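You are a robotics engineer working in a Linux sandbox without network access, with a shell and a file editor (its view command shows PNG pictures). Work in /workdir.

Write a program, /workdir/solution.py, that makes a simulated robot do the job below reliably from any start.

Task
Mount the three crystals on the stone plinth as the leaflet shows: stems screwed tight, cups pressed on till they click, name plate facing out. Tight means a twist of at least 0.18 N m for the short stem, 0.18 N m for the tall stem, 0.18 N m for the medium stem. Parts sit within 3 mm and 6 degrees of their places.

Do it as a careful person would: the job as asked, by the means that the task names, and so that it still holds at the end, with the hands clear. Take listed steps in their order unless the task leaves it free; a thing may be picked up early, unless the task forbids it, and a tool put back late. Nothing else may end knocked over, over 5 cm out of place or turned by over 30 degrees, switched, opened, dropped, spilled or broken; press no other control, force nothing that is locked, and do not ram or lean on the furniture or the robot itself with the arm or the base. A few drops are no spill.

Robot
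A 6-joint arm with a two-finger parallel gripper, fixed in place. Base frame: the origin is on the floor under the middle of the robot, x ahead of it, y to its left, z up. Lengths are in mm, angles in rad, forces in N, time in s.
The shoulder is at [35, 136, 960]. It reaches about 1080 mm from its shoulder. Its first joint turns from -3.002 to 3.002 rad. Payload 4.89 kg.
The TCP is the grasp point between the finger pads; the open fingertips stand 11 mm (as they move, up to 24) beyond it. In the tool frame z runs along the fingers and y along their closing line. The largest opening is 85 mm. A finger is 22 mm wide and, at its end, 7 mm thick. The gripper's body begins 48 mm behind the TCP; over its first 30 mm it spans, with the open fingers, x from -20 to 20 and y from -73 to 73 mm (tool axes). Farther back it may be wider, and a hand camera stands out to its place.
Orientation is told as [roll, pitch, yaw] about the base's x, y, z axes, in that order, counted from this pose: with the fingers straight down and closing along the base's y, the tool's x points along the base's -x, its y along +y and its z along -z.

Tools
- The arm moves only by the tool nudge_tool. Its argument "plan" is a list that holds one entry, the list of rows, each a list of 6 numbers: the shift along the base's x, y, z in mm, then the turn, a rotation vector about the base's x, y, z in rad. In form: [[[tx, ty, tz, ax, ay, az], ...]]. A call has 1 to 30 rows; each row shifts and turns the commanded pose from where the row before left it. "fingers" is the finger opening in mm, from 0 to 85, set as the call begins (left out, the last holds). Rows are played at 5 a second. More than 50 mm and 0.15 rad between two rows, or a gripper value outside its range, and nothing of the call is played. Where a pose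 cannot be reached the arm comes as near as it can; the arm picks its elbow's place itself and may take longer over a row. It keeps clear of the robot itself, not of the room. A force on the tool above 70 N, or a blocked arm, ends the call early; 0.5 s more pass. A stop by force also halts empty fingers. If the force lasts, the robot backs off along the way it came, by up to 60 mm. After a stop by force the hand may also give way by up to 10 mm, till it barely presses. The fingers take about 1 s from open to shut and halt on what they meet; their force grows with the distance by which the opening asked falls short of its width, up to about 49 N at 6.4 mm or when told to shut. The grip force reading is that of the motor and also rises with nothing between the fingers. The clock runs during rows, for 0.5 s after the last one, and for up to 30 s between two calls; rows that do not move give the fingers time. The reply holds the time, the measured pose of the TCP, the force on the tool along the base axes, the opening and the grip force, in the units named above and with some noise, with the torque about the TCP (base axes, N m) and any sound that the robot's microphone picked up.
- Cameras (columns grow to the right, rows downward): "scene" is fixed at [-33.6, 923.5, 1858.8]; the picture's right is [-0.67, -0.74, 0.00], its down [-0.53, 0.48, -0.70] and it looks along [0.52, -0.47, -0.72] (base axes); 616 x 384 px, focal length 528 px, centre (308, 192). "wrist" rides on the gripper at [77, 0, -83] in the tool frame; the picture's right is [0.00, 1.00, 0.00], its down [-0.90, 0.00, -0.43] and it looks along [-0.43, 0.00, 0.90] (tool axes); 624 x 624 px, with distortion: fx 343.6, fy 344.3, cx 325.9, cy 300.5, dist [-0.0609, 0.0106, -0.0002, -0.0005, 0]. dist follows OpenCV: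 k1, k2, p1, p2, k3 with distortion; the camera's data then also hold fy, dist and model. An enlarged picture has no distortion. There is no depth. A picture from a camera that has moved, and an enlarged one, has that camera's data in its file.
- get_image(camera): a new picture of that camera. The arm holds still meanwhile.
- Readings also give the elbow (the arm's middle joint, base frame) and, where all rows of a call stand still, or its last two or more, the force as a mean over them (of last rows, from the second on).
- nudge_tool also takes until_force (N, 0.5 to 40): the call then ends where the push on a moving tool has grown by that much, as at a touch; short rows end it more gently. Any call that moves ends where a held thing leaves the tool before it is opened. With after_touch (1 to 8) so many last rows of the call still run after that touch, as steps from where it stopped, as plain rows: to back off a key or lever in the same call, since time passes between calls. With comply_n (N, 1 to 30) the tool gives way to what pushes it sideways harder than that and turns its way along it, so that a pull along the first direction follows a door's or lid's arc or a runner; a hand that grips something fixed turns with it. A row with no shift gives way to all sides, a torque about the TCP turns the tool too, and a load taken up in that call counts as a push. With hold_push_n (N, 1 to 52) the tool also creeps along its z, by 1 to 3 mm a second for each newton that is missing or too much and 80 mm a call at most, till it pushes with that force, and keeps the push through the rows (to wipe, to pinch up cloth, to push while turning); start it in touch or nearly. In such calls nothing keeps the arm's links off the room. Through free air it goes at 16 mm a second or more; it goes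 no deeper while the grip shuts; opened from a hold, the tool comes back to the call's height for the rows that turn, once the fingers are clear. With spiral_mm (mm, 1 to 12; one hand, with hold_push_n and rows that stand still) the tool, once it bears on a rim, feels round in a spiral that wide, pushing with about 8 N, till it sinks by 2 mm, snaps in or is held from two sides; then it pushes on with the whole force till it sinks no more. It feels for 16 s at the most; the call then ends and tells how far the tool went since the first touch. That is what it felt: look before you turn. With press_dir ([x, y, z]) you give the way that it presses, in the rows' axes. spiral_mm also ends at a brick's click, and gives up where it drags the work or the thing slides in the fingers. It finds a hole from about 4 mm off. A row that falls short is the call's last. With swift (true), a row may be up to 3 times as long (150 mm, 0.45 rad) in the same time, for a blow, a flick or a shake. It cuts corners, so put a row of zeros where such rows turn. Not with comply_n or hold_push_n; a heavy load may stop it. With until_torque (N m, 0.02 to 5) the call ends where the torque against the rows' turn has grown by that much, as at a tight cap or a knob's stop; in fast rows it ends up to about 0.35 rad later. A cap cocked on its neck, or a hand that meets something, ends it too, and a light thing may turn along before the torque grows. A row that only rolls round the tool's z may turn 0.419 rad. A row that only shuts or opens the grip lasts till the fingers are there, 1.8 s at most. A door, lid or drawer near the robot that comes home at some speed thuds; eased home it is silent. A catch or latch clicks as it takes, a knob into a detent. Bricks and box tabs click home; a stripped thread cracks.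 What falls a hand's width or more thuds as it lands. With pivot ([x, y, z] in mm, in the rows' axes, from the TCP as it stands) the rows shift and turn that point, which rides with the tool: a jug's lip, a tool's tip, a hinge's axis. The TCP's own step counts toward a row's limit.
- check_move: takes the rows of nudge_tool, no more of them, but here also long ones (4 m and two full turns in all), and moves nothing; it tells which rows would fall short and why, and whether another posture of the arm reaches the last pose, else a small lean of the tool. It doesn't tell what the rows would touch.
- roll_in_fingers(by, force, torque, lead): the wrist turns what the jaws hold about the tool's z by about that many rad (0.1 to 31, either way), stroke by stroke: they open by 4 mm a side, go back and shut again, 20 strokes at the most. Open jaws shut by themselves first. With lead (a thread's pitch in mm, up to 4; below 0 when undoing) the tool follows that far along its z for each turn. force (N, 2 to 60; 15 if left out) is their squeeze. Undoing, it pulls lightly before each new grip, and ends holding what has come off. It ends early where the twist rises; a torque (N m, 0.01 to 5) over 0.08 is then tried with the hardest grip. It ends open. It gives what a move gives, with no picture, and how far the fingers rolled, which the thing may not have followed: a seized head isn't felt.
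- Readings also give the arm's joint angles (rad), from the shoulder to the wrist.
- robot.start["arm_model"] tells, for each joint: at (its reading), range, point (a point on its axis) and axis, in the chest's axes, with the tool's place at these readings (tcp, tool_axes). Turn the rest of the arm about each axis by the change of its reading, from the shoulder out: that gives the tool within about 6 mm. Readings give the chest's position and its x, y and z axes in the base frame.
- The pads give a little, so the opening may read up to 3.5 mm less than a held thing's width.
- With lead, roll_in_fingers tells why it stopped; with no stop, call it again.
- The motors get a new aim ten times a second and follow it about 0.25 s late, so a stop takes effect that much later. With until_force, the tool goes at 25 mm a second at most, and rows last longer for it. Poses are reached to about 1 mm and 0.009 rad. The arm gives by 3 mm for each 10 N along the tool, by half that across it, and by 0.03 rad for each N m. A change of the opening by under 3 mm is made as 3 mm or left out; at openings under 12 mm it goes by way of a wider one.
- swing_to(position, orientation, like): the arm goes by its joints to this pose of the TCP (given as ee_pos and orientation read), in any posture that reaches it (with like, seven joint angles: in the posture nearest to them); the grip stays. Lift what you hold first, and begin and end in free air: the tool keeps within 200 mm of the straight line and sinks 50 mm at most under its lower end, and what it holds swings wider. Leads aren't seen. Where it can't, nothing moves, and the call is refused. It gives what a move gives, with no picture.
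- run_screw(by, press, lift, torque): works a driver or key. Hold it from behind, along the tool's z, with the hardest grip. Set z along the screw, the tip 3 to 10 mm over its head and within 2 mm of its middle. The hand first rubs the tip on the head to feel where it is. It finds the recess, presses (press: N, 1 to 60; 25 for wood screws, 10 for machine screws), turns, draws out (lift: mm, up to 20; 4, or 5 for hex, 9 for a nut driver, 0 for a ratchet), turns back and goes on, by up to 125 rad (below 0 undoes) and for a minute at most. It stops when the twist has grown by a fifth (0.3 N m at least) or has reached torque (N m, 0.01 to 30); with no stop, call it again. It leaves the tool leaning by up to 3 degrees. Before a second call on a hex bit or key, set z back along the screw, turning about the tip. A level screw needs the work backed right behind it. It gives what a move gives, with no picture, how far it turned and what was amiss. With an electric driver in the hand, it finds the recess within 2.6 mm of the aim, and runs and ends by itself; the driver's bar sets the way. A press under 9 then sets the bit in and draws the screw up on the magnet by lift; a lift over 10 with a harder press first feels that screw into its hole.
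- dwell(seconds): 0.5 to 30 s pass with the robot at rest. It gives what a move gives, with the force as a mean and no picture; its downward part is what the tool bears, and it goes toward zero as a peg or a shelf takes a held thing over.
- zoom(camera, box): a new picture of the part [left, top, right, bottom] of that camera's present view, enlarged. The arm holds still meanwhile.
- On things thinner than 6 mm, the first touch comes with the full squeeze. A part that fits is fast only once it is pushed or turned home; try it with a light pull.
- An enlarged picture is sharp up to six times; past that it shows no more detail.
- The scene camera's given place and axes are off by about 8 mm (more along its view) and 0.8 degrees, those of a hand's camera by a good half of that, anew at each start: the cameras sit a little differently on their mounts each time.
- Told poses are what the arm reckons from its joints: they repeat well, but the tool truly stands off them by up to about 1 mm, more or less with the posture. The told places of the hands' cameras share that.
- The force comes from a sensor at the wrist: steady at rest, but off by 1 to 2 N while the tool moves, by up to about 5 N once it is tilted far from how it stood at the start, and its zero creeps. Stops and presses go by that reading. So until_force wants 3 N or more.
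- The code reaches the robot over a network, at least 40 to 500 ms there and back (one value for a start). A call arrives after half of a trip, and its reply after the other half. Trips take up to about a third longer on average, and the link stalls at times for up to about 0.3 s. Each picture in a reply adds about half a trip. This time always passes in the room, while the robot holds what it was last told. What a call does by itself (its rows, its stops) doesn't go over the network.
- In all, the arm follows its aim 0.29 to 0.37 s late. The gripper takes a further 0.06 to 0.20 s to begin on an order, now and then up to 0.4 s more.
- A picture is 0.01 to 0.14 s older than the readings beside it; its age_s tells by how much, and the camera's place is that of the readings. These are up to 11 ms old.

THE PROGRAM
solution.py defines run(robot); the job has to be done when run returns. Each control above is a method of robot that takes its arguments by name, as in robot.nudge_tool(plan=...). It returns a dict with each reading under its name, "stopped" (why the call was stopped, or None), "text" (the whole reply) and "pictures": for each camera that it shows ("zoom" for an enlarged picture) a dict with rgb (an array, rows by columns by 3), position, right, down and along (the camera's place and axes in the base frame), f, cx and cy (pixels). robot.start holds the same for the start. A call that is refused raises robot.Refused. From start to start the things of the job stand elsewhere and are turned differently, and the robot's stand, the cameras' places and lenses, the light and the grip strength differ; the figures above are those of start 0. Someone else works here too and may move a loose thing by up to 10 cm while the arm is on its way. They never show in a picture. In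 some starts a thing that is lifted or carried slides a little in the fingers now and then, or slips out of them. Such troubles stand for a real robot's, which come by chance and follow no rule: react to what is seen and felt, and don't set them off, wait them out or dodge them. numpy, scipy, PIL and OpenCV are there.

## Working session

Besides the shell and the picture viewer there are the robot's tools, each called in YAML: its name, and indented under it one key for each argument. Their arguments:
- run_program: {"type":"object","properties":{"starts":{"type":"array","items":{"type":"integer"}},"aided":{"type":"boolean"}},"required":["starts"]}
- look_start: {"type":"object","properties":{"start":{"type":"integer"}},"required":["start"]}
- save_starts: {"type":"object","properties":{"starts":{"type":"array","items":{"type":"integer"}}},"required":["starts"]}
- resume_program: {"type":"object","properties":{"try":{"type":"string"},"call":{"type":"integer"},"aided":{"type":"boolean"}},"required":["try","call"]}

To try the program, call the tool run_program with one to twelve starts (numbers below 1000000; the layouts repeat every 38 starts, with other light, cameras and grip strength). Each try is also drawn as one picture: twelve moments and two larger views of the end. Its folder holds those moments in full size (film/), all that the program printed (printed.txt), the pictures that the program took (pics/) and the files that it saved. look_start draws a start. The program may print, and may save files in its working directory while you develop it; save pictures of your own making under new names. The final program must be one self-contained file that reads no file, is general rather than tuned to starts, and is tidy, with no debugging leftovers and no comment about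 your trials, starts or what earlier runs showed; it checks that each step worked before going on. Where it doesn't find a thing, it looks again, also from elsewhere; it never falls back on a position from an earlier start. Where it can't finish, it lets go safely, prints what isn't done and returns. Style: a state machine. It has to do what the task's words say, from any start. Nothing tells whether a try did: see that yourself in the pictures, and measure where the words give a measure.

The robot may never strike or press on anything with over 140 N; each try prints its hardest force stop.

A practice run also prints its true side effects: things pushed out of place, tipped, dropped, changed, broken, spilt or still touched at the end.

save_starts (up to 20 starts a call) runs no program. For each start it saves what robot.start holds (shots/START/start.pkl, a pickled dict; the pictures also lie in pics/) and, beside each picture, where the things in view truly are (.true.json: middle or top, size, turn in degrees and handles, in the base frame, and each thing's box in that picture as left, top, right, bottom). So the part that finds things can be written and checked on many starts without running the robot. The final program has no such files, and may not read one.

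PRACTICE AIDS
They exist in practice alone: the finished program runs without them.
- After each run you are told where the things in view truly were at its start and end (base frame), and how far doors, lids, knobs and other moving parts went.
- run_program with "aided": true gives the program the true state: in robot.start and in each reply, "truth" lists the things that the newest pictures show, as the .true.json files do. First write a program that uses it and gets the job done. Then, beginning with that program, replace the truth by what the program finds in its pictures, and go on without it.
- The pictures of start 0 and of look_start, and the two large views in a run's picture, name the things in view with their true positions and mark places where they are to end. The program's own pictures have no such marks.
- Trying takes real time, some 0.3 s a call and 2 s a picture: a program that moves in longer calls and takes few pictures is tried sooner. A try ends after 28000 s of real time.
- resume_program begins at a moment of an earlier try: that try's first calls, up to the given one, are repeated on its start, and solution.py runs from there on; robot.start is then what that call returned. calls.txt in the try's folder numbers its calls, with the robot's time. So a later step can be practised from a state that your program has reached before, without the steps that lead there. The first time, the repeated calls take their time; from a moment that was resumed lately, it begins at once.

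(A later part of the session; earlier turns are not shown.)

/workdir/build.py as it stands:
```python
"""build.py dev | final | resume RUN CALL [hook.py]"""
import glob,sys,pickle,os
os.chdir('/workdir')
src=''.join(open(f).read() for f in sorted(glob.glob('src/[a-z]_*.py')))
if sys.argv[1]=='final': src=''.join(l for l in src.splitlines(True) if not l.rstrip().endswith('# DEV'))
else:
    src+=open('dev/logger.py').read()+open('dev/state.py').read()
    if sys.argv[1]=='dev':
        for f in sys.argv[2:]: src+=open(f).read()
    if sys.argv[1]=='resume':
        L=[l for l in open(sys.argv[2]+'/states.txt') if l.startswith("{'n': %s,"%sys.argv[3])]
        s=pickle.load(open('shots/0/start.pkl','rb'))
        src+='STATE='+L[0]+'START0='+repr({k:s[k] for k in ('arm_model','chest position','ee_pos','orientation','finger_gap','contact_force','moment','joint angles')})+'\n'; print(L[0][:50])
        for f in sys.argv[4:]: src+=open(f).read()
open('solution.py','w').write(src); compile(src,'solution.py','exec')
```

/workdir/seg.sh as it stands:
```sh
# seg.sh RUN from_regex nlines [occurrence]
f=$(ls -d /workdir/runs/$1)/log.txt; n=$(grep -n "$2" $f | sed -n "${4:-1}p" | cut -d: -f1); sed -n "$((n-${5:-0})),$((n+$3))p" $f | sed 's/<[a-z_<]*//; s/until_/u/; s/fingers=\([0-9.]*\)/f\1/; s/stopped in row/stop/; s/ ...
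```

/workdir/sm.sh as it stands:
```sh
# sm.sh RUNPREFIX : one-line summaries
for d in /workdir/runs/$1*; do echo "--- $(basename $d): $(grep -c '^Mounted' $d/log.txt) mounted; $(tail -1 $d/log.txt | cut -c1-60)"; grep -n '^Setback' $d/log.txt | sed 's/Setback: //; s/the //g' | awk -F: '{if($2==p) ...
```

run_program:
  starts: [55,38,39,44,57,58,59,60]
  aided: true

```text
start 55: the program ran to its end; ended at 1756 s after 891 calls; force stops 0; side effects: none; picture: runs/042_start55/film.png
truly, at the start (base frame, mm): stone plinth middle [760.0, 62.0, 764.0], turned -100.0 degrees; step plate middle [640.0, 80.0, 761.0], turned -90.0 degrees; name plate middle [777.0, -250.0, 765.0], turned -122.0 degrees; rose quartz ball middle [597.0, -119.0, 764.0], turned 170.0 degrees; amethyst point middle [675.0, -242.0, 788.0], turned -167.0 degrees; selenite tower middle [862.0, -192.0, 774.0], turned -55.0 degrees; short stem middle [864.0, 285.0, 753.0], turned 7.0 degrees; claw cup middle [958.0, 378.0, 757.0], turned -116.0 degrees; tall stem middle [881.0, 214.0, 753.0], turned 76.0 degrees; deep cup middle [869.0, 65.0, 756.0], turned 180.0 degrees; medium stem middle [556.0, 115.0, 753.0], turned -131.0 degrees; wide cup middle [583.0, 330.0, 750.0], turned 178.0 degrees; plate rest middle [640.0, 80.0, 749.0], turned -90.0 degrees; peg board middle [740.0, 335.0, 749.0], turned -90.0 degrees
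truly, at the end (base frame, mm): stone plinth middle [759.0, 62.0, 764.0], turned -100.0 degrees; step plate middle [772.0, 60.0, 776.0], turned -100.0 degrees; name plate middle [723.0, 69.0, 789.0], turned -100.0 degrees; rose quartz ball middle [787.0, 139.0, 864.0], turned -154.0 degrees; amethyst point middle [773.0, 60.0, 931.0], turned -130.0 degrees; selenite tower middle [758.0, -19.0, 897.0], turned -62.0 degrees; short stem middle [787.0, 139.0, 806.0], turned 91.0 degrees; claw cup middle [787.0, 139.0, 841.0], turned -131.0 degrees; tall stem middle [773.0, 60.0, 833.0], turned -150.0 degrees; deep cup middle [773.0, 60.0, 895.0], turned 171.0 degrees; medium stem middle [758.0, -19.0, 818.0], turned -155.0 degrees; wide cup middle [758.0, -19.0, 860.0], turned 147.0 degrees; plate rest middle [640.0, 80.0, 749.0], turned -90.0 degrees; peg board middle [740.0, 335.0, 749.0], turned -90.0 degrees

start 38: the program ran to its end; ended at 1663 s after 754 calls; force stops 0; side effects: none; picture: runs/042_start38/film.png
truly, at the start (base frame, mm): stone plinth middle [781.0, 266.0, 764.0], turned -83.0 degrees; step plate middle [639.0, 263.0, 761.0], turned -68.0 degrees; name plate middle [812.0, 29.0, 765.0], turned -89.0 degrees; rose quartz ball middle [650.0, -35.0, 774.0], turned 91.0 degrees; amethyst point middle [842.0, -109.0, 778.0], turned 43.0 degrees; selenite tower middle [881.0, -93.0, 759.0], turned 24.0 degrees; short stem middle [577.0, 424.0, 753.0], turned -108.0 degrees; claw cup middle [599.0, 521.0, 757.0], turned 3.0 degrees; tall stem middle [827.0, 667.0, 753.0], turned 146.0 degrees; deep cup middle [744.0, 437.0, 756.0], turned 179.0 degrees; medium stem middle [698.0, 657.0, 753.0], turned -166.0 degrees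; wide cup middle [833.0, 535.0, 760.0], turned -66.0 degrees; crystal board middle [737.0, 28.0, 749.0], turned -89.0 degrees
truly, at the end (base frame, mm): stone plinth middle [781.0, 266.0, 764.0], turned -83.0 degrees; step plate middle [795.0, 268.0, 776.0], turned -83.0 degrees; name plate middle [745.0, 262.0, 789.0], turned -83.0 degrees; rose quartz ball middle [785.0, 347.0, 864.0], turned 129.0 degrees; amethyst point middle [795.0, 269.0, 931.0], turned 22.0 degrees; selenite tower middle [805.0, 188.0, 897.0], turned -78.0 degrees; short stem middle [785.0, 347.0, 806.0], turned 111.0 degrees; claw cup middle [785.0, 347.0, 841.0], turned -22.0 degrees; tall stem middle [795.0, 268.0, 833.0], turned 117.0 degrees; deep cup middle [795.0, 268.0, 895.0], turned 169.0 degrees; medium stem middle [805.0, 189.0, 818.0], turned -52.0 degrees; wide cup middle [805.0, 189.0, 860.0], turned -102.0 degrees; crystal board middle [737.0, 28.0, 749.0], turned -89.0 degrees

start 39: the program ran to its end; ended at 2907 s after 1472 calls; force stops 0; side effects: none; picture: runs/042_start39/film.png
truly, at the start (base frame, mm): stone plinth middle [676.0, -386.0, 764.0], turned 46.0 degrees; step plate middle [582.0, -258.0, 761.0], turned -102.0 degrees; name plate middle [479.0, -532.0, 765.0], turned -130.0 degrees; rose quartz ball middle [467.0, -362.0, 764.0], turned -110.0 degrees; amethyst point middle [747.0, -444.0, 778.0], turned -89.0 degrees; selenite tower middle [558.0, -613.0, 774.0], turned 133.0 degrees; short stem middle [625.0, -95.0, 753.0], turned 19.0 degrees; claw cup middle [847.0, -297.0, 767.0], turned -62.0 degrees; tall stem middle [873.0, -401.0, 754.0], turned 59.0 degrees; deep cup middle [875.0, -32.0, 756.0],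 turned -98.0 degrees; medium stem middle [962.0, -373.0, 753.0], turned -63.0 degrees; wide cup middle [760.0, -101.0, 750.0], turned 116.0 degrees; plate rest middle [582.0, -258.0, 749.0], turned -102.0 degrees
truly, at the end (base frame, mm): stone plinth middle [676.0, -386.0, 764.0], turned 46.0 degrees; step plate middle [666.0, -376.0, 776.0], turned -134.0 degrees; name plate middle [479.0, -532.0, 765.0], turned -130.0 degrees; rose quartz ball middle [610.0, -433.0, 864.0], turned -109.0 degrees; amethyst point middle [666.0, -376.0, 931.0], turned -58.0 degrees; selenite tower middle [571.0, -662.0, 767.0], turned -174.0 degrees; short stem middle [610.0, -433.0, 806.0], turned 118.0 degrees; claw cup middle [610.0, -433.0, 841.0], turned -74.0 degrees; tall stem middle [666.0, -376.0, 833.0], turned 146.0 degrees; deep cup middle [666.0, -376.0, 895.0], turned -100.0 degrees; medium stem middle [721.0, -318.0, 818.0], turned -36.0 degrees; wide cup middle [721.0, -318.0, 860.0], turned 124.0 degrees; plate rest middle [582.0, -258.0, 749.0], turned -102.0 degrees

start 44: the program ran to its end; ended at 1626 s after 751 calls; force stops 0; side effects: none; picture: runs/042_start44/film.png
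truly, at the start (base frame, mm): stone plinth middle [740.0, 280.0, 764.0], turned -90.0 degrees; step plate middle [589.0, 280.0, 761.0], turned -89.0 degrees; name plate middle [782.0, 24.0, 765.0], turned -95.0 degrees; rose quartz ball middle [827.0, 18.0, 764.0], turned 82.0 degrees; amethyst point middle [540.0, 132.0, 778.0], turned -118.0 degrees; selenite tower middle [879.0, 200.0, 774.0], turned -142.0 degrees; short stem middle [547.0, 616.0, 753.0], turned -67.0 degrees; claw cup middle [634.0, 648.0, 757.0], turned -109.0 degrees; tall stem middle [649.0, 410.0, 753.0], turned -59.0 degrees; deep cup middle [519.0, 458.0, 756.0], turned -84.0 degrees; medium stem middle [770.0, 526.0, 763.0], turned 0.0 degrees; wide cup middle [866.0, 323.0, 750.0], turned -51.0 degrees
truly, at the end (base frame, mm): stone plinth middle [739.0, 280.0, 764.0], turned -90.0 degrees; step plate middle [753.0, 280.0, 776.0], turned -90.0 degrees; name plate middle [704.0, 280.0, 789.0], turned -90.0 degrees; rose quartz ball middle [754.0, 360.0, 864.0], turned 112.0 degrees; amethyst point middle [753.0, 279.0, 931.0], turned -105.0 degrees; selenite tower middle [753.0, 200.0, 897.0], turned -139.0 degrees; short stem middle [754.0, 360.0, 806.0], turned 28.0 degrees; claw cup middle [754.0, 360.0, 841.0], turned -120.0 degrees; tall stem middle [753.0, 280.0, 834.0], turned 109.0 degrees; deep cup middle [753.0, 280.0, 895.0], turned -95.0 degrees; medium stem middle [753.0, 200.0, 818.0], turned -177.0 degrees; wide cup middle [753.0, 200.0, 860.0], turned -63.0 degrees

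start 57: the program ran to its end; ended at 1721 s after 876 calls; force stops 0; side effects: none; picture: runs/042_start57/film.png
truly, at the start (base frame, mm): stone plinth middle [725.0, 153.0, 764.0], turned -114.0 degrees; step plate middle [556.0, 220.0, 761.0], turned -91.0 degrees; name plate middle [715.0, -75.0, 765.0], turned -90.0 degrees; rose quartz ball middle [511.0, 46.0, 764.0], turned 18.0 degrees; amethyst point middle [775.0, -148.0, 778.0], turned 99.0 degrees; selenite tower middle [479.0, -62.0, 774.0], turned -71.0 degrees; short stem middle [529.0, 449.0, 756.0], turned 175.0 degrees; claw cup middle [831.0, 362.0, 757.0], turned -87.0 degrees; tall stem middle [689.0, 491.0, 759.0], turned 5.0 degrees; deep cup middle [491.0, 354.0, 756.0], turned 8.0 degrees; medium stem middle [553.0, 540.0, 753.0], turned 70.0 degrees; wide cup middle [480.0, 284.0, 750.0], turned 157.0 degrees; plate rest middle [556.0, 220.0, 749.0], turned -91.0 degrees
truly, at the end (base frame, mm): stone plinth middle [725.0, 153.0, 764.0], turned -114.0 degrees; step plate middle [737.0, 147.0, 776.0], turned -114.0 degrees; name plate middle [692.0, 168.0, 789.0], turned -114.0 degrees; rose quartz ball middle [770.0, 221.0, 864.0], turned 39.0 degrees; amethyst point middle [738.0, 147.0, 931.0], turned 112.0 degrees; selenite tower middle [705.0, 74.0, 897.0], turned -50.0 degrees; short stem middle [770.0, 221.0, 806.0], turned 115.0 degrees; claw cup middle [770.0, 221.0, 841.0], turned -54.0 degrees; tall stem middle [738.0, 148.0, 833.0], turned 118.0 degrees; deep cup middle [738.0, 148.0, 895.0], turned -17.0 degrees; medium stem middle [706.0, 75.0, 818.0], turned 146.0 degrees; wide cup middle [706.0, 75.0, 860.0], turned 160.0 degrees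; plate rest middle [556.0, 220.0, 749.0], turned -91.0 degrees

start 58: the program ran to its end; ended at 1665 s after 761 calls; force stops 0; side effects: none; picture: runs/042_start58/film.png
truly, at the start (base frame, mm): stone plinth middle [760.0, 197.0, 764.0], turned -70.0 degrees; step plate middle [573.0, 271.0, 761.0], turned -98.0 degrees; name plate middle [765.0, -25.0, 765.0], turned -90.0 degrees; rose quartz ball middle [579.0, -161.0, 764.0], turned -93.0 degrees; amethyst point middle [511.0, 38.0, 778.0], turned 180.0 degrees; selenite tower middle [865.0, -130.0, 774.0], turned -20.0 degrees; short stem middle [549.0, 525.0, 753.0], turned 168.0 degrees; claw cup middle [581.0, 645.0, 757.0], turned -136.0 degrees; tall stem middle [781.0, 606.0, 753.0], turned -39.0 degrees; deep cup middle [715.0, 433.0, 766.0], turned -74.0 degrees; medium stem middle [702.0, 370.0, 753.0], turned -113.0 degrees; wide cup middle [803.0, 474.0, 753.0], turned 39.0 degrees; plate rest middle [573.0, 271.0, 749.0], turned -98.0 degrees; peg board middle [690.0, 485.0, 749.0], turned -90.0 degrees
truly, at the end (base frame, mm): stone plinth middle [760.0, 197.0, 764.0], turned -70.0 degrees; step plate middle [773.0, 202.0, 776.0], turned -70.0 degrees; name plate middle [726.0, 185.0, 789.0], turned -70.0 degrees; rose quartz ball middle [746.0, 277.0, 864.0], turned -59.0 degrees; amethyst point middle [774.0, 202.0, 931.0], turned -175.0 degrees; selenite tower middle [800.0, 127.0, 897.0], turned 0.0 degrees; short stem middle [746.0, 277.0, 806.0], turned -169.0 degrees; claw cup middle [746.0, 277.0, 841.0], turned -160.0 degrees; tall stem middle [773.0, 201.0, 833.0], turned 148.0 degrees; deep cup middle [773.0, 201.0, 895.0], turned -87.0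 degrees; medium stem middle [800.0, 126.0, 818.0], turned -175.0 degrees; wide cup middle [800.0, 126.0, 860.0], turned 16.0 degrees; plate rest middle [573.0, 271.0, 749.0], turned -98.0 degrees; peg board middle [690.0, 485.0, 749.0], turned -90.0 degrees

start 59: the program ran to its end; ended at 1669 s after 718 calls; force stops 0; side effects: none; picture: runs/042_start59/film.png
truly, at the start (base frame, mm): stone plinth middle [712.0, -362.0, 764.0], turned -130.0 degrees; step plate middle [627.0, -230.0, 761.0], turned -143.0 degrees; name plate middle [617.0, -596.0, 765.0], turned -109.0 degrees; rose quartz ball middle [424.0, -448.0, 764.0], turned -29.0 degrees; amethyst point middle [796.0, -459.0, 778.0], turned -140.0 degrees; selenite tower middle [752.0, -544.0, 774.0], turned 120.0 degrees; short stem middle [913.0, -284.0, 753.0], turned 19.0 degrees; claw cup middle [1044.0, -290.0, 757.0], turned 164.0 degrees; tall stem middle [880.0, -386.0, 753.0], turned 51.0 degrees; deep cup middle [1065.0, -78.0, 756.0], turned 174.0 degrees; medium stem middle [930.0, -157.0, 760.0], turned -23.0 degrees; wide cup middle [843.0, -49.0, 760.0], turned 106.0 degrees; plate rest middle [627.0, -230.0, 749.0], turned -143.0 degrees
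truly, at the end (base frame, mm): stone plinth middle [712.0, -362.0, 764.0], turned -130.0 degrees; step plate middle [722.0, -371.0, 776.0], turned -130.0 degrees; name plate middle [684.0, -339.0, 789.0], turned -130.0 degrees; rose quartz ball middle [774.0, -310.0, 864.0], turned -9.0 degrees; amethyst point middle [723.0, -371.0, 931.0], turned -145.0 degrees; selenite tower middle [671.0, -432.0, 897.0], turned 119.0 degrees; short stem middle [774.0, -310.0, 806.0], turned 79.0 degrees; claw cup middle [774.0, -310.0, 841.0], turned 170.0 degrees; tall stem middle [722.0, -371.0, 833.0], turned -176.0 degrees; deep cup middle [722.0, -371.0, 895.0], turned 148.0 degrees; medium stem middle [671.0, -433.0, 818.0], turned -2.0 degrees; wide cup middle [671.0, -433.0, 860.0], turned 104.0 degrees; plate rest middle [627.0, -230.0, 749.0], turned -143.0 degrees

start 60: the program ran to its end; ended at 1770 s after 842 calls; force stops 0; side effects: none; picture: runs/042_start60/film.png
truly, at the start (base frame, mm): stone plinth middle [728.0, 273.0, 764.0], turned -81.0 degrees; step plate middle [551.0, 265.0, 761.0], turned -80.0 degrees; name plate middle [798.0, 44.0, 765.0], turned -91.0 degrees; rose quartz ball middle [755.0, -101.0, 764.0], turned -56.0 degrees; amethyst point middle [566.0, -117.0, 778.0], turned -145.0 degrees; selenite tower middle [862.0, 240.0, 774.0], turned -69.0 degrees; short stem middle [658.0, 572.0, 763.0], turned -69.0 degrees; claw cup middle [887.0, 570.0, 757.0], turned -100.0 degrees; tall stem middle [751.0, 417.0, 754.0], turned 93.0 degrees; deep cup middle [670.0, 671.0, 756.0], turned -15.0 degrees; medium stem middle [536.0, 430.0, 753.0], turned -116.0 degrees; wide cup middle [616.0, 432.0, 750.0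], turned -3.0 degrees; crystal board middle [723.0, 45.0, 749.0], turned -91.0 degrees
truly, at the end (base frame, mm): stone plinth middle [728.0, 273.0, 764.0], turned -81.0 degrees; step plate middle [741.0, 275.0, 776.0], turned -81.0 degrees; name plate middle [692.0, 268.0, 789.0], turned -81.0 degrees; rose quartz ball middle [729.0, 354.0, 864.0], turned -16.0 degrees; amethyst point middle [741.0, 275.0, 931.0], turned -111.0 degrees; selenite tower middle [753.0, 196.0, 897.0], turned -84.0 degrees; short stem middle [729.0, 354.0, 806.0], turned 81.0 degrees; tall stem middle [741.0, 275.0, 833.0], turned -137.0 degrees; deep cup middle [741.0, 275.0, 895.0], turned -31.0 degrees; medium stem middle [753.0, 196.0, 818.0], turned 178.0 degrees; wide cup middle [753.0, 196.0, 860.0], turned -27.0 degrees; crystal board middle [723.0, 45.0, 749.0], turned -91.0 degrees
```

```bash
cd /workdir && python build.py final; ./sm.sh 042
```

```text
--- 042_start38: 11 mounted; The crystal stand is complete.
918:amethyst point slid in fingers.
--- 042_start39: 9 mounted; Not done: selenite tower, name plate.
879:amethyst point slid in fingers.
890:amethyst point had to be laid down.
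974:amethyst point slid in fingers.
985:amethyst point had to be laid down.
1121:selenite tower left fingers.
1175:selenite tower is nowhere to be seen. x20
--- 042_start44: 11 mounted; The crystal stand is complete.
692:deep cup is no longer where it was.
704:deep cup is not where it was.
--- 042_start55: 11 mounted; The crystal stand is complete.
92:step plate left fingers.
534:medium stem is no longer where it was. x4
630:medium stem slid in fingers.
1157:name plate left fingers.
1270:name plate had to be pushed clear.
--- 042_start57: 11 mounted; The crystal stand is complete.
560:medium stem slid in fingers.
1105:name plate left fingers.
--- 042_start58: 11 mounted; The crystal stand is complete.
173:short stem is no longer where it was.
185:short stem is not where it was.
1115:name plate is no longer where it was.
--- 042_start59: 11 mounted; The crystal stand is complete.
--- 042_start60: 11 mounted; The crystal stand is complete.
286:tall stem slid in fingers.
326:tall stem left fingers.
```

View /workdir/runs/042_start39/film.png

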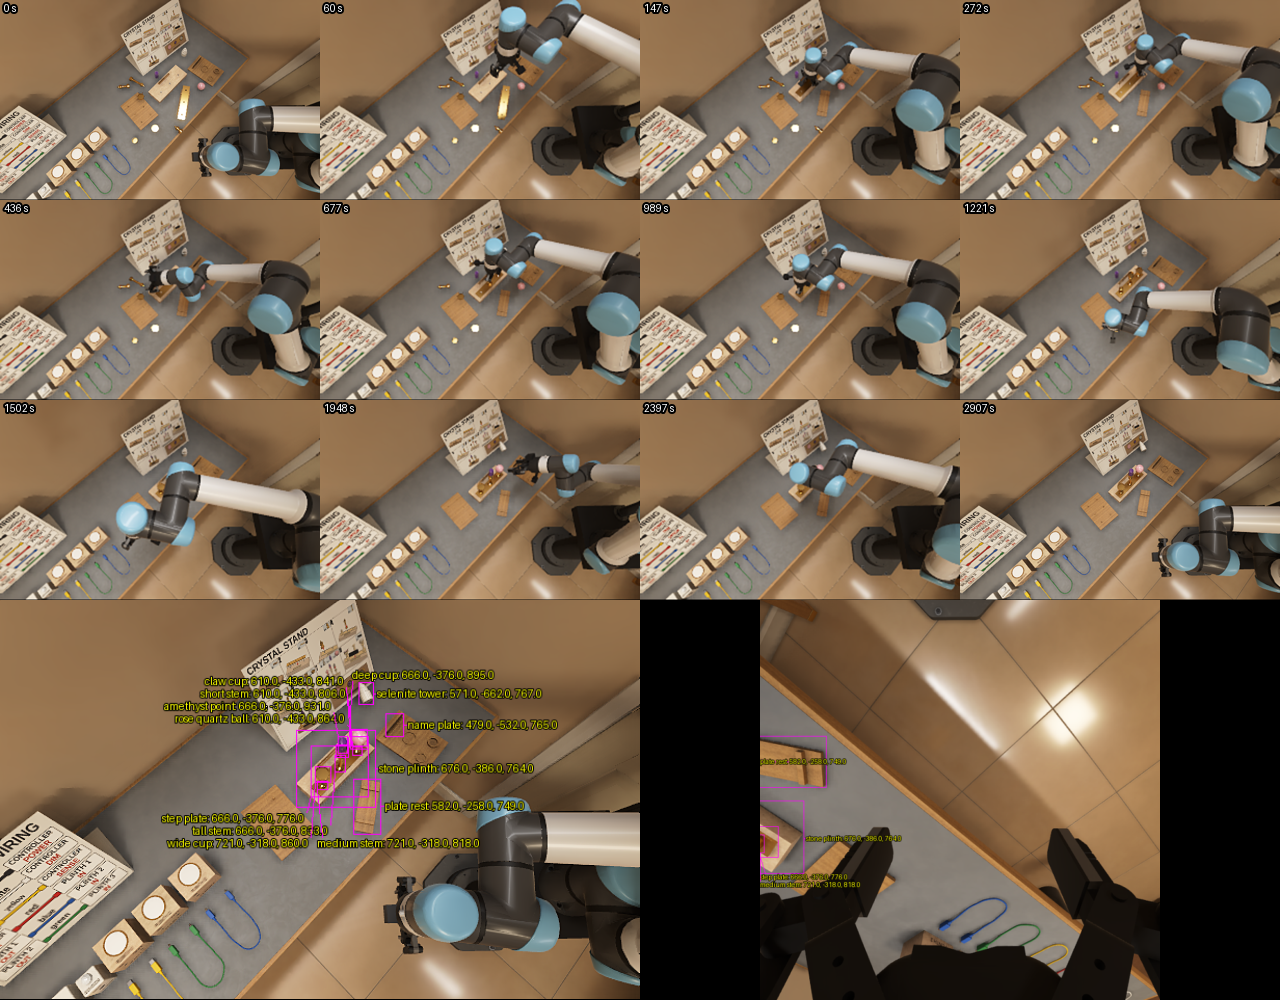

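```bash
cd /workdir && ./seg.sh 042_start39 'selenite tower left' 75 1 22 | grep -v 'nudge\|zoom' ; ./seg.sh 042_start39 'selenite tower left' 1 1 14; grep -n 'PARTS' runs/042_start39/log.txt | cut -c1-80 | tr '\n' ' '; cat src/d_scene.py
```

```text
#738 pic212 look_round
INSPECT selenite tower 0.76 [ 0.2  0.2 -0.3] err[0.0,0.6,-0.4] tilt 0/0
== decide selenite tower (call 738, cpu 141, real 1600)
MISFIT selenite tower 336.6 -123.1 0.0
MISFIT selenite tower 336.6 -123.1 0.0
== grasp selenite tower (call 738, cpu 142, real 1601)
MOVE selenite tower True w 38 slant 0 open 54 merit 22.6 [ 721. -318.  863.] 1.0
#739 fingers 1 f54.0| [530.5,-640.6,920.9] [0.035,-0.019,-2.107] F[-0.2,0.2,-0.7] M[-0.04,-0.01,0.00] g54.5/0 
#740 travel 15 | [556.0,-610.6,818.0] [-0.012,0.005,-0.722] F[-0.1,0.3,0.1] M[-0.04,-0.01,0.01] g54.5/0 
#741 pic213 take
LAST LOOK selenite tower 0.2 0.64 err[0.0,0.6,-0.4] tilt 0/0
#742 settle 2 | [557.9,-611.7,816.9] [0.002,0.005,-0.723] F[-0.2,0.4,0.1] M[-0.06,-0.03,0.01] g54.5/0 
#743 settle 2 | [557.9,-612.7,818.0] [0.000,0.005,-0.723] F[0.2,0.6,-0.2] M[-0.09,0.03,0.01] g54.5/0 
#744 take 10 uforce=9.0| [558.1,-613.0,772.9] [0.002,0.005,-0.723] F[0.1,0.3,0.4] M[-0.03,0.01,0.01] g54.5/0 
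#745 fingers 1 f0.0| [558.1,-613.0,773.3] [0.000,0.005,-0.723] F[0.2,0.3,0.4] M[0.01,0.00,0.02] g37.5/46 
#746 fingers 1 f0.0| [558.1,-613.0,773.3] [0.000,0.005,-0.723] F[0.3,0.3,0.6] M[-0.03,0.04,0.02] g37.5/45 
#747 pic214 picture_hold
HOLD selenite tower stay 0.57 0.6 slid 0.6 1.3 held: err[-0.2,0.3,-0.4] tilt 0/0 seen: err[0.0,0.2,-0.6] tilt 0/0
#748 lift 5 uforce=16.0| [557.9,-612.7,797.2] [0.000,0.005,-0.723] F[0.2,-0.1,-1.9] M[0.02,0.04,0.01] g37.5/46 
== carry selenite tower (call 748, cpu 143, real 1613)
#749 travel 30 | [557.9,-612.4,957.6] [0.000,0.003,-0.723] F[-0.1,0.7,-0.9] M[-0.09,-0.01,0.01] g0.0/23 heard: thud; stop 7: the held thing left the tool
#750 fingers 3 f0.0| [557.9,-612.4,957.8] [0.000,0.005,-0.723] F[-0.2,0.3,-0.8] M[-0.03,-0.01,0.00] g0.0/33 
Setback: the selenite tower left the fingers.
== recover selenite tower (call 750, cpu 143, real 1616)
== search selenite tower (call 750, cpu 143, real 1616)
#751 fingers 1 f85.0| [557.9,-612.3,957.9] [0.000,0.005,-0.723] F[-0.2,0.3,-0.8] M[-0.03,-0.04,0.00] g85.2/0 
#752 travel 8 | [518.9,-649.8,1029.4] [0.167,-0.187,-0.288] F[0.4,0.5,-1.4] M[-0.04,0.00,-0.02] g85.2/0 
#753 pic215 look_round
#754 travel 11 | [670.8,-513.6,990.8] [-0.292,0.410,0.156] F[0.0,-0.6,0.9] M[0.10,-0.02,-0.01] g85.2/0 
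#755 pic216 look_round
#756 travel 11 | [486.8,-455.5,974.8] [-0.620,-0.405,0.033] F[0.1,-1.4,-1.2] M[0.03,-0.04,0.03] g85.2/0 
#757 pic217 look_round
#758 travel 11 | [364.9,-554.2,1091.9] [0.030,0.042,-0.635] F[0.2,0.8,-0.5] M[-0.09,0.04,0.00] g85.2/0 
#759 pic218 fly_over
#760 pic219 fly_over
#761 travel 7 | [494.5,-427.0,1091.7] [0.018,0.049,-0.627] F[-0.2,0.3,-0.1] M[-0.04,-0.02,0.02] g85.2/0 
#762 pic220 fly_over
#763 pic221 fly_over
#764 travel 7 | [622.3,-299.8,1092.0] [0.005,0.052,-0.602] F[-0.3,0.0,-0.3] M[0.00,-0.03,0.01] g85.2/0 
#765 pic222 fly_over
#766 pic223 fly_over
#767 travel 7 | [749.7,-172.3,1091.7] [-0.007,0.051,-0.559] F[0.1,0.1,0.3] M[-0.02,0.01,0.00] g85.2/0 
#768 pic224 fly_over
#769 pic225 fly_over
#770 travel 6 | [823.4,-32.3,1092.2] [0.030,-0.095,-0.517] F[-0.3,-0.3,-0.5] M[0.05,-0.06,0.01] g85.2/0 
#771 pic226 fly_over
#772 pic227 fly_over
#773 travel 6 | [916.8,-152.7,1084.3] [0.045,-0.246,-0.499] F[-0.3,-0.2,-0.5] M[0.02,-0.07,0.00] g85.2/0 
#774 pic228 fly_over
#775 pic229 fly_over
#776 travel 6 | [844.3,-288.3,1092.7] [0.005,-0.101,-0.515] F[0.1,0.2,-0.4] M[-0.03,0.01,-0.01] g85.2/0 
#777 pic230 fly_over
#778 pic231 fly_over
#779 travel 7 | [724.2,-406.7,1092.6] [-0.014,-0.099,-0.541] F[0.3,0.3,-0.4] M[-0.04,0.03,0.00] g85.2/0 
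#780 pic232 fly_over
#781 pic233 fly_over
#782 travel 7 | [636.5,-568.6,1092.0] [0.019,0.050,-0.552] F[0.2,0.8,0.1] M[-0.10,0.06,0.02] g85.2/0 
#783 pic234 fly_over
#784 pic235 fly_over
#785 travel 6 | [487.6,-645.7,1092.3] [-0.056,-0.084,-0.557] F[-0.1,0.1,-0.4] M[-0.01,-0.01,0.00] g85.2/0 
#786 pic236 fly_over
#787 pic237 fly_over
JUDGE plinth 0.71
JUDGE plate rest 0.86
JUDGE peg board 0.77
JUDGE crystal board 0.82
JUDGE name plate 0.83
JUDGE selenite tower 0.05
JUDGE selenite tower 0.05
JUDGE selenite tower 0.04
FLAT crystal board []
FLAT peg board []
FLAT step plate []
FLAT plate rest []
PARTS {'sele': 0.25}
== locate selenite tower (call 787, cpu 165, real 1674)
Setback: the selenite tower is nowhere to be seen.
== recover selenite tower (call 787, cpu 165, real 1674)
== search selenite tower (call 787, cpu 165, real 1674)
#788 travel 11 | [670.1,-672.1,1082.4] [0.497,-0.374,-1.112] F[-0.7,-0.3,-1.9] M[-0.01,-0.27,0.01] g85.2/0 
#789 pic238 look_round
#790 travel 8 | [767.3,-563.3,1038.6] [0.000,-0.625,-0.822] F[-0.5,-1.4,-0.9] M[0.08,-0.13,0.09] g85.2/0 
#791 pic239 look_round
#792 travel 8 | [844.0,-477.3,1006.3] [-0.497,-0.623,-0.569] F[-0.9,-2.0,-0.2] M[0.14,-0.10,0.12] g85.2/0 
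#793 pic240 look_round
#794 travel 14 | [358.7,-558.0,1092.6] [0.007,0.053,-1.244] F[0.1,0.4,-0.4] M[-0.04,0.03,0.00] g85.2/0 
#795 pic241 fly_over
#796 pic242 fly_over
#797 travel 7 | [488.2,-431.4,1091.6] [-0.010,0.054,-1.241] F[0.3,0.0,-0.3] M[0.00,0.03,0.01] g85.2/0 
#798 pic243 fly_over
#799 pic244 fly_over
#800 travel 7 | [616.8,-304.0,1092.0] [-0.025,0.044,-1.217] F[0.0,0.2,0.0] M[-0.04,0.01,0.00] g85.2/0 
#801 pic245 fly_over
#802 pic246 fly_over
#803 travel 7 | [744.8,-176.1,1092.0] [-0.033,0.037,-1.166] F[-0.1,-0.1,-0.4] M[0.01,-0.01,0.01] g85.2/0 
#804 pic247 fly_over
#805 pic248 fly_over
#806 travel 6 | [818.5,-36.7,1092.1] [0.079,-0.059,-1.126] F[0.2,0.1,-0.6] M[-0.02,0.01,0.00] g85.2/0 
#740 travel 15 | [556.0,-610.6,818.0] [-0.012,0.005,-0.722] F[-0.1,0.3,0.1] M[-0.04,-0.01,0.01] g54.5/0 
#741 pic213 take
LAST LOOK selenite tower 0.2 0.64 err[0.0,0.6,-0.4] tilt 0/0
#742 settle 2 | [557.9,-611.7,816.9] [0.002,0.005,-0.723] F[-0.2,0.4,0.1] M[-0.06,-0.03,0.01] g54.5/0 
#743 settle 2 | [557.9,-612.7,818.0] [0.000,0.005,-0.723] F[0.2,0.6,-0.2] M[-0.09,0.03,0.01] g54.5/0 
#744 take 10 uforce=9.0| [558.1,-613.0,772.9] [0.002,0.005,-0.723] F[0.1,0.3,0.4] M[-0.03,0.01,0.01] g54.5/0 
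#745 fingers 1 f0.0| [558.1,-613.0,773.3] [0.000,0.005,-0.723] F[0.2,0.3,0.4] M[0.01,0.00,0.02] g37.5/46 
#746 fingers 1 f0.0| [558.1,-613.0,773.3] [0.000,0.005,-0.723] F[0.3,0.3,0.6] M[-0.03,0.04,0.02] g37.5/45 
#747 pic214 picture_hold
HOLD selenite tower stay 0.57 0.6 slid 0.6 1.3 held: err[-0.2,0.3,-0.4] tilt 0/0 seen: err[0.0,0.2,-0.6] tilt 0/0
#748 lift 5 uforce=16.0| [557.9,-612.7,797.2] [0.000,0.005,-0.723] F[0.2,-0.1,-1.9] M[0.02,0.04,0.01] g37.5/46 
== carry selenite tower (call 748, cpu 143, real 1613)
#749 travel 30 | [557.9,-612.4,957.6] [0.000,0.003,-0.723] F[-0.1,0.7,-0.9] M[-0.09,-0.01,0.01] g0.0/23 heard: thud; stop 7: the held thing left the tool
#750 fingers 3 f0.0| [557.9,-612.4,957.8] [0.000,0.005,-0.723] F[-0.2,0.3,-0.8] M[-0.03,-0.01,0.00] g0.0/33 
Setback: the selenite tower left the fingers.
== recover selenite tower (call 750, cpu 143, real 1616)
66:PARTS {'shor': 0.55, 'tall': 0.55, 'medi': 0.52, 'claw': 0.57, 'deep': 0.71,  944:PARTS {'amet': np.float64(0.49)} 1039:PARTS {'amet': np.float64(0.39)} 1173:PARTS {'sele': 0.25} 1226:PARTS {'sele': 0.27} 1279:PARTS {'sele': 0.19} 1332:PARTS {'sele': 0.0} 1385:PARTS {'sele': 0.0} 1438:PARTS {'sele': 0.0} 1491:PARTS {'sele': 0.0} 1544:PARTS {'sele': 0.27} 1597:PARTS {'sele': 0.0} 1650:PARTS {'sele': 0.0} 1703:PARTS {'sele': 0.0} 1756:PARTS {'sele': 0.25} 1809:PARTS {'sele': 0.0} 1862:PARTS {'sele': 0.0} 1915:PARTS {'sele': 0.0} 1968:PARTS {'sele': 0.0} 2021:PARTS {'sele': 0.0} 2074:PARTS {'sele': 0.22} 2127:PARTS {'sele': 0.0} 2180:PARTS {'sele': 0.19} # ---------------------------------------------------------------- the bench and what is on it

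def solid_distances(points, frames, solids):
    """Signed distance of each point to each solid; frames holds the axes of each solid."""
    q = np.abs((points - solids[:, None, :3]) @ frames).swapaxes(0, 1)
    is_round = solids[:, 6] > 0
    q[:, is_round, 0] = np.hypot(q[:, is_round, 0], q[:, is_round, 1])
    q[:, is_round, 1] = 0
    q -= solids[:, 3:6]
    return np.linalg.norm(np.maximum(q, 0), axis=2) + np.minimum(q.max(2), 0)


def distances_to(name, pose, points):
    return solid_distances(pose.local(points), np.eye(3), SHAPES[name].solids).min(1)


def shared(name, pose, other, there):
    """The share of the smaller of two things that lies inside the other."""
    if np.linalg.norm(pose.at(SHAPES[name].middle) - there.at(SHAPES[other].middle)) > SHAPES[name].size + SHAPES[other].size:
        return 0.0
    return max(np.mean(distances_to(other, there, pose.at(SHAPES[name].patch)) < 0.5),
               np.mean(distances_to(name, pose, there.at(SHAPES[other].patch)) < 0.5))


def mosaic(views, points, kind):
    """Mean of a colour's map over the views at a grid of points, and how many views see each."""
    total, count = np.zeros((2, *points.shape[:-1]))
    for view in views:
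        seen = view.sees(points)
        total += seen * view.colour(kind, points)
        count += seen
    return total / np.maximum(count, 1), count


def grid(frame, xs, ys):
    x, y = np.meshgrid(xs, ys, indexing="ij")
    return frame.at(np.stack([x, y, np.zeros(x.shape)], axis=2))


def upper_end(values):
    """Where values thin out most sharply, near their highest."""
    highest = np.percentile(values, 99.7)
    counts, borders = np.histogram(values, 34, (highest - 140, highest + 30))
    return borders[1 + np.argmin(np.diff(ndimage.gaussian_filter1d(counts.astype(float), 1.5, mode="nearest")))]


class Bench:
    """The bench top: a frame whose x leads away from the robot, and its bounds in that frame."""

    def __init__(self, frame, low, high):
        self.frame, self.low, self.high = frame, np.array(low), np.array(high)

    @classmethod
    def seen_in(cls, views, optics, near):
        """Learns the tint of the grey top and finds its front and its ends."""
        steps = np.arange(-1300, 1300, 5.0)
        frame = level_pose((near[0], near[1], BENCH_HEIGHT), 0)
        points = grid(frame, steps, steps)
        inner = points[180:-180, 180:-180]
        tones = np.vstack([sample(view.tones(), view.project(inner))[view.sees(inner)] for view in views])
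        counts, borders = np.histogram(tones[:, 1], 45, (-0.45, 0.45))
        common = borders[np.argmax(ndimage.gaussian_filter1d(counts, 1.5))] + 0.01
        optics.tint = np.median(tones[np.abs(tones[:, 1] - common) < 0.06, 1:], axis=0)
        bare, seen = mosaic(views, points, "bench")
        labels, _ = ndimage.label(ndimage.binary_opening(bare > 0.6, iterations=2))
        sizes = np.bincount(labels.ravel())[1:]
        if not len(sizes) or sizes.max() < 6000:
            raise Trouble("the bench is not in view")
        top = labels == 1 + sizes.argmax()
        rim = points[top & ~ndimage.binary_erosion(top) & ndimage.binary_erosion(seen > 0, iterations=4)]

        def straightness(yaw):
            return sum(np.square(np.unique(np.floor(rim @ heading(yaw + side) / 8 + half), return_counts=True)[1]).sum()
                       for side in (0, np.pi / 2) for half in (0, 0.5))

        square = max(np.arange(0, np.pi / 2, 0.004), key=straightness)
        across = min(heading(square), heading(square + np.pi / 2), key=lambda way: np.std(points[top] @ way))
        frame = level_pose(frame.p, yaw_of(across * np.sign(across @ near)))
        x, y, _ = frame.local(points[top]).T
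        front = -upper_end(-x) - 12
        return cls(frame, (front, -upper_end(-y) - 12), (min(upper_end(x) + 12, front + BENCH_DEPTH), upper_end(y) + 12))

    @property
    def level(self):
        return self.frame.p[2]

    def inset(self, points):
        """How far points lie inside the bench's sides."""
        q = self.frame.local(points)[..., :2]
        return np.minimum(q - self.low, self.high - q).min(-1)

    def solids(self, leeway=0.0):
        """The top, and walls taken to stand behind it and at its ends, leeway away."""
        (x, y), (hx, hy) = (self.high + self.low) / 2, (self.high - self.low) / 2
        walls = [box(100, 3000, -700, 2000, x + hx + leeway + 100, y)]
        walls += [box(3000, 100, -700, 2000, x, y + side * (hy + leeway + 100)) for side in (-1, 1)]
        return np.array([box(hx + 10, hy, -100, 0, x, y), *walls])


class Obstacles:
    """Solids in the base frame, from groups (pose, solids)."""

    def __init__(self, groups):
        self.frames = np.concatenate([np.tile(pose.R, (len(solids), 1, 1)) for pose, solids in groups])
        self.solids = np.vstack([np.column_stack([pose.at(solids[:, :3]), solids[:, 3:]]) for pose, solids in groups])

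    def distances(self, points, enough):
        middle = points.mean(0, keepdims=True)
        spread = np.linalg.norm(points - middle, axis=1).max()
        near = solid_distances(middle, self.frames, self.solids)[0] < spread + enough
        return solid_distances(points, self.frames[near], self.solids[near]).min(1, initial=enough)

    def gap(self, *bodies, enough=40.0):
        """The least gap to any of the bodies' balls."""
        for balls in bodies:
            enough = min(enough, np.min(self.distances(balls[:, :3], enough + balls[:, 3].max()) - balls[:, 3]))
        return enough

    def hide(self, points, eye):
        """Which points cannot be seen from the eye."""
        rays = points[:, None] + unit(eye - points)[:, None] * np.linspace(2.0, 8.0, 10)[:, None] ** 2
        return (self.distances(rays.reshape(-1, 3), 0.0) < -0.5).reshape(len(points), -1).any(1)


class Scene:
    """Where things are believed to be, and how far a body stays from them."""

    def __init__(self):
        self.bench = None
        self.poses = {}
        self.mounted = []
        self.clutter = np.zeros((0, 7))

    @property
    def due(self):
        """The next part in the leaflet's order."""
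        return next((name for name in SEATS if name not in self.mounted), None)

    @contextlib.contextmanager
    def supposing(self, poses):
        """Lets things stand elsewhere for a while, to plan ahead."""
        real = self.poses
        self.poses = real | poses
        try:
            yield
        finally:
            self.poses = real

    def seats(self, name):
        """The poses in which a part is rightly mounted."""
        count = {"name plate": 1, "step plate": 2}.get(name, 24)
        return [self.poses["plinth"] @ level_pose(SEATS[name], 2 * np.pi * k / count) for k in range(count)]

    def misfit(self, name, pose):
        """How far a part there is from its seat: sideways, upward and in angle."""
        there = self.poses["plinth"].inverse() @ pose
        x, y, z = there.p - SEATS[name]
        yaw = {"name plate": yaw_of(there.R[:, 0]), "step plate": wrapped(yaw_of(there.R[:, 0]), np.pi)}.get(name, 0.0)
        return np.hypot(x, y), z, np.hypot(angle_between(there.axis, Z), yaw)

    def move_plinth(self, pose, riders=()):
        """Notes where the plinth is; what is mounted on it has gone along."""
        change = pose @ self.poses["plinth"].inverse()
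        for name in {"plinth", *self.mounted, *riders}:
            self.place(name, change @ self.poses[name])

    def mark(self, point):
        """Notes that something unnamed reaches up to this point."""
        x, y, z = self.bench.frame.local(point)
        self.clutter = np.vstack([self.clutter, box(15, 15, 0, max(z, 5.0), x, y)])

    def place(self, name, pose):
        """Notes where a thing is; it is no longer part of the unnamed clutter."""
        self.poses[name] = pose
        if len(self.clutter):
            feet = self.bench.frame.at(self.clutter[:, :3] * [1, 1, 0])
            top = pose.at(skin_balls(SHAPES[name])[:, :3])[:, 2].max() - self.bench.level
            self.clutter = self.clutter[distances_to(name, pose, feet + 10 * Z)
                                        > np.where(2 * self.clutter[:, 2] > top + 45, 14, 34)]

    def sight(self, point, eye):
        """How freely the line of sight to a point passes the things round it, up to 15 mm."""
        along = point + np.arange(30, 200, 12.0)[:, None] * unit(eye - point)
        return min([15.0] + [distances_to(name, pose, along).min() for name, pose in self.poses.items()
                             if 12 < np.linalg.norm(pose.at(SHAPES[name].middle) - point) < SHAPES[name].size + 150])

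    def ground(self, points, rim=0.0):
        """How high above the bench the top lies that is under points, or within rim of them."""
        heights = np.zeros(np.shape(points)[:-1])
        for name in TOPS.keys() & self.poses.keys():
            over = np.all(np.abs(self.poses[name].local(points)[..., :2]) < SHAPES[name].solids[0, 3:5] + rim, axis=-1)
            heights = np.maximum(heights, over * TOPS[name])
        return heights

    def free_round(self, points, ignored, heights=(5, 22)):
        """How far the nearest thing is from each of some places, at these heights above the bench."""
        gaps = []
        for height in heights:
            there = points * [1, 1, 0] + (self.bench.level + height) * Z
            gaps += [distances_to(name, pose, there) for name, pose in self.poses.items() if name != ignored]
            gaps.append(solid_distances(self.bench.frame.local(there), np.eye(3), self.clutter).min(1, initial=999) - 15)
        return np.min(gaps, axis=0)

    def overlap(self, name, pose):
        """The largest share of a thing, were it there, that would lie inside another."""
        return max((shared(name, pose, other, there) for other, there in self.poses.items() if other != name), default=0)

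    def could_rest(self, name, pose):
        """Whether a thing there would be over the bench, borne by something and sunk into nothing."""
        gap = self.obstacles((name,)).gap(moved_balls(pose, skin_balls(SHAPES[name])))
        return -7 < gap < 3 and self.overlap(name, pose) < 0.12 and self.bench.inset(pose.at(SHAPES[name].middle)) > 0

    def obstacles(self, ignore=(), leeway=0.0):
        groups = [(pose, SHAPES[name].solids) for name, pose in self.poses.items() if name not in ignore]
        if self.bench:
            groups += [(self.bench.frame, self.bench.solids(leeway)), (self.bench.frame, self.clutter)]
        if "leaflet" not in self.poses:
            groups.append((Pose(), np.array([box(3000, 3000, 0, BENCH_HEIGHT + 280)])))
        return Obstacles(groups)

    def screens(self, *ignore):
        """The known things, which may hide one another from a camera."""
        return Obstacles([(self.bench.frame, self.clutter[:0])]
                         + [(pose, SHAPES[name].solids) for name, pose in self.poses.items() if name not in ignore])
```

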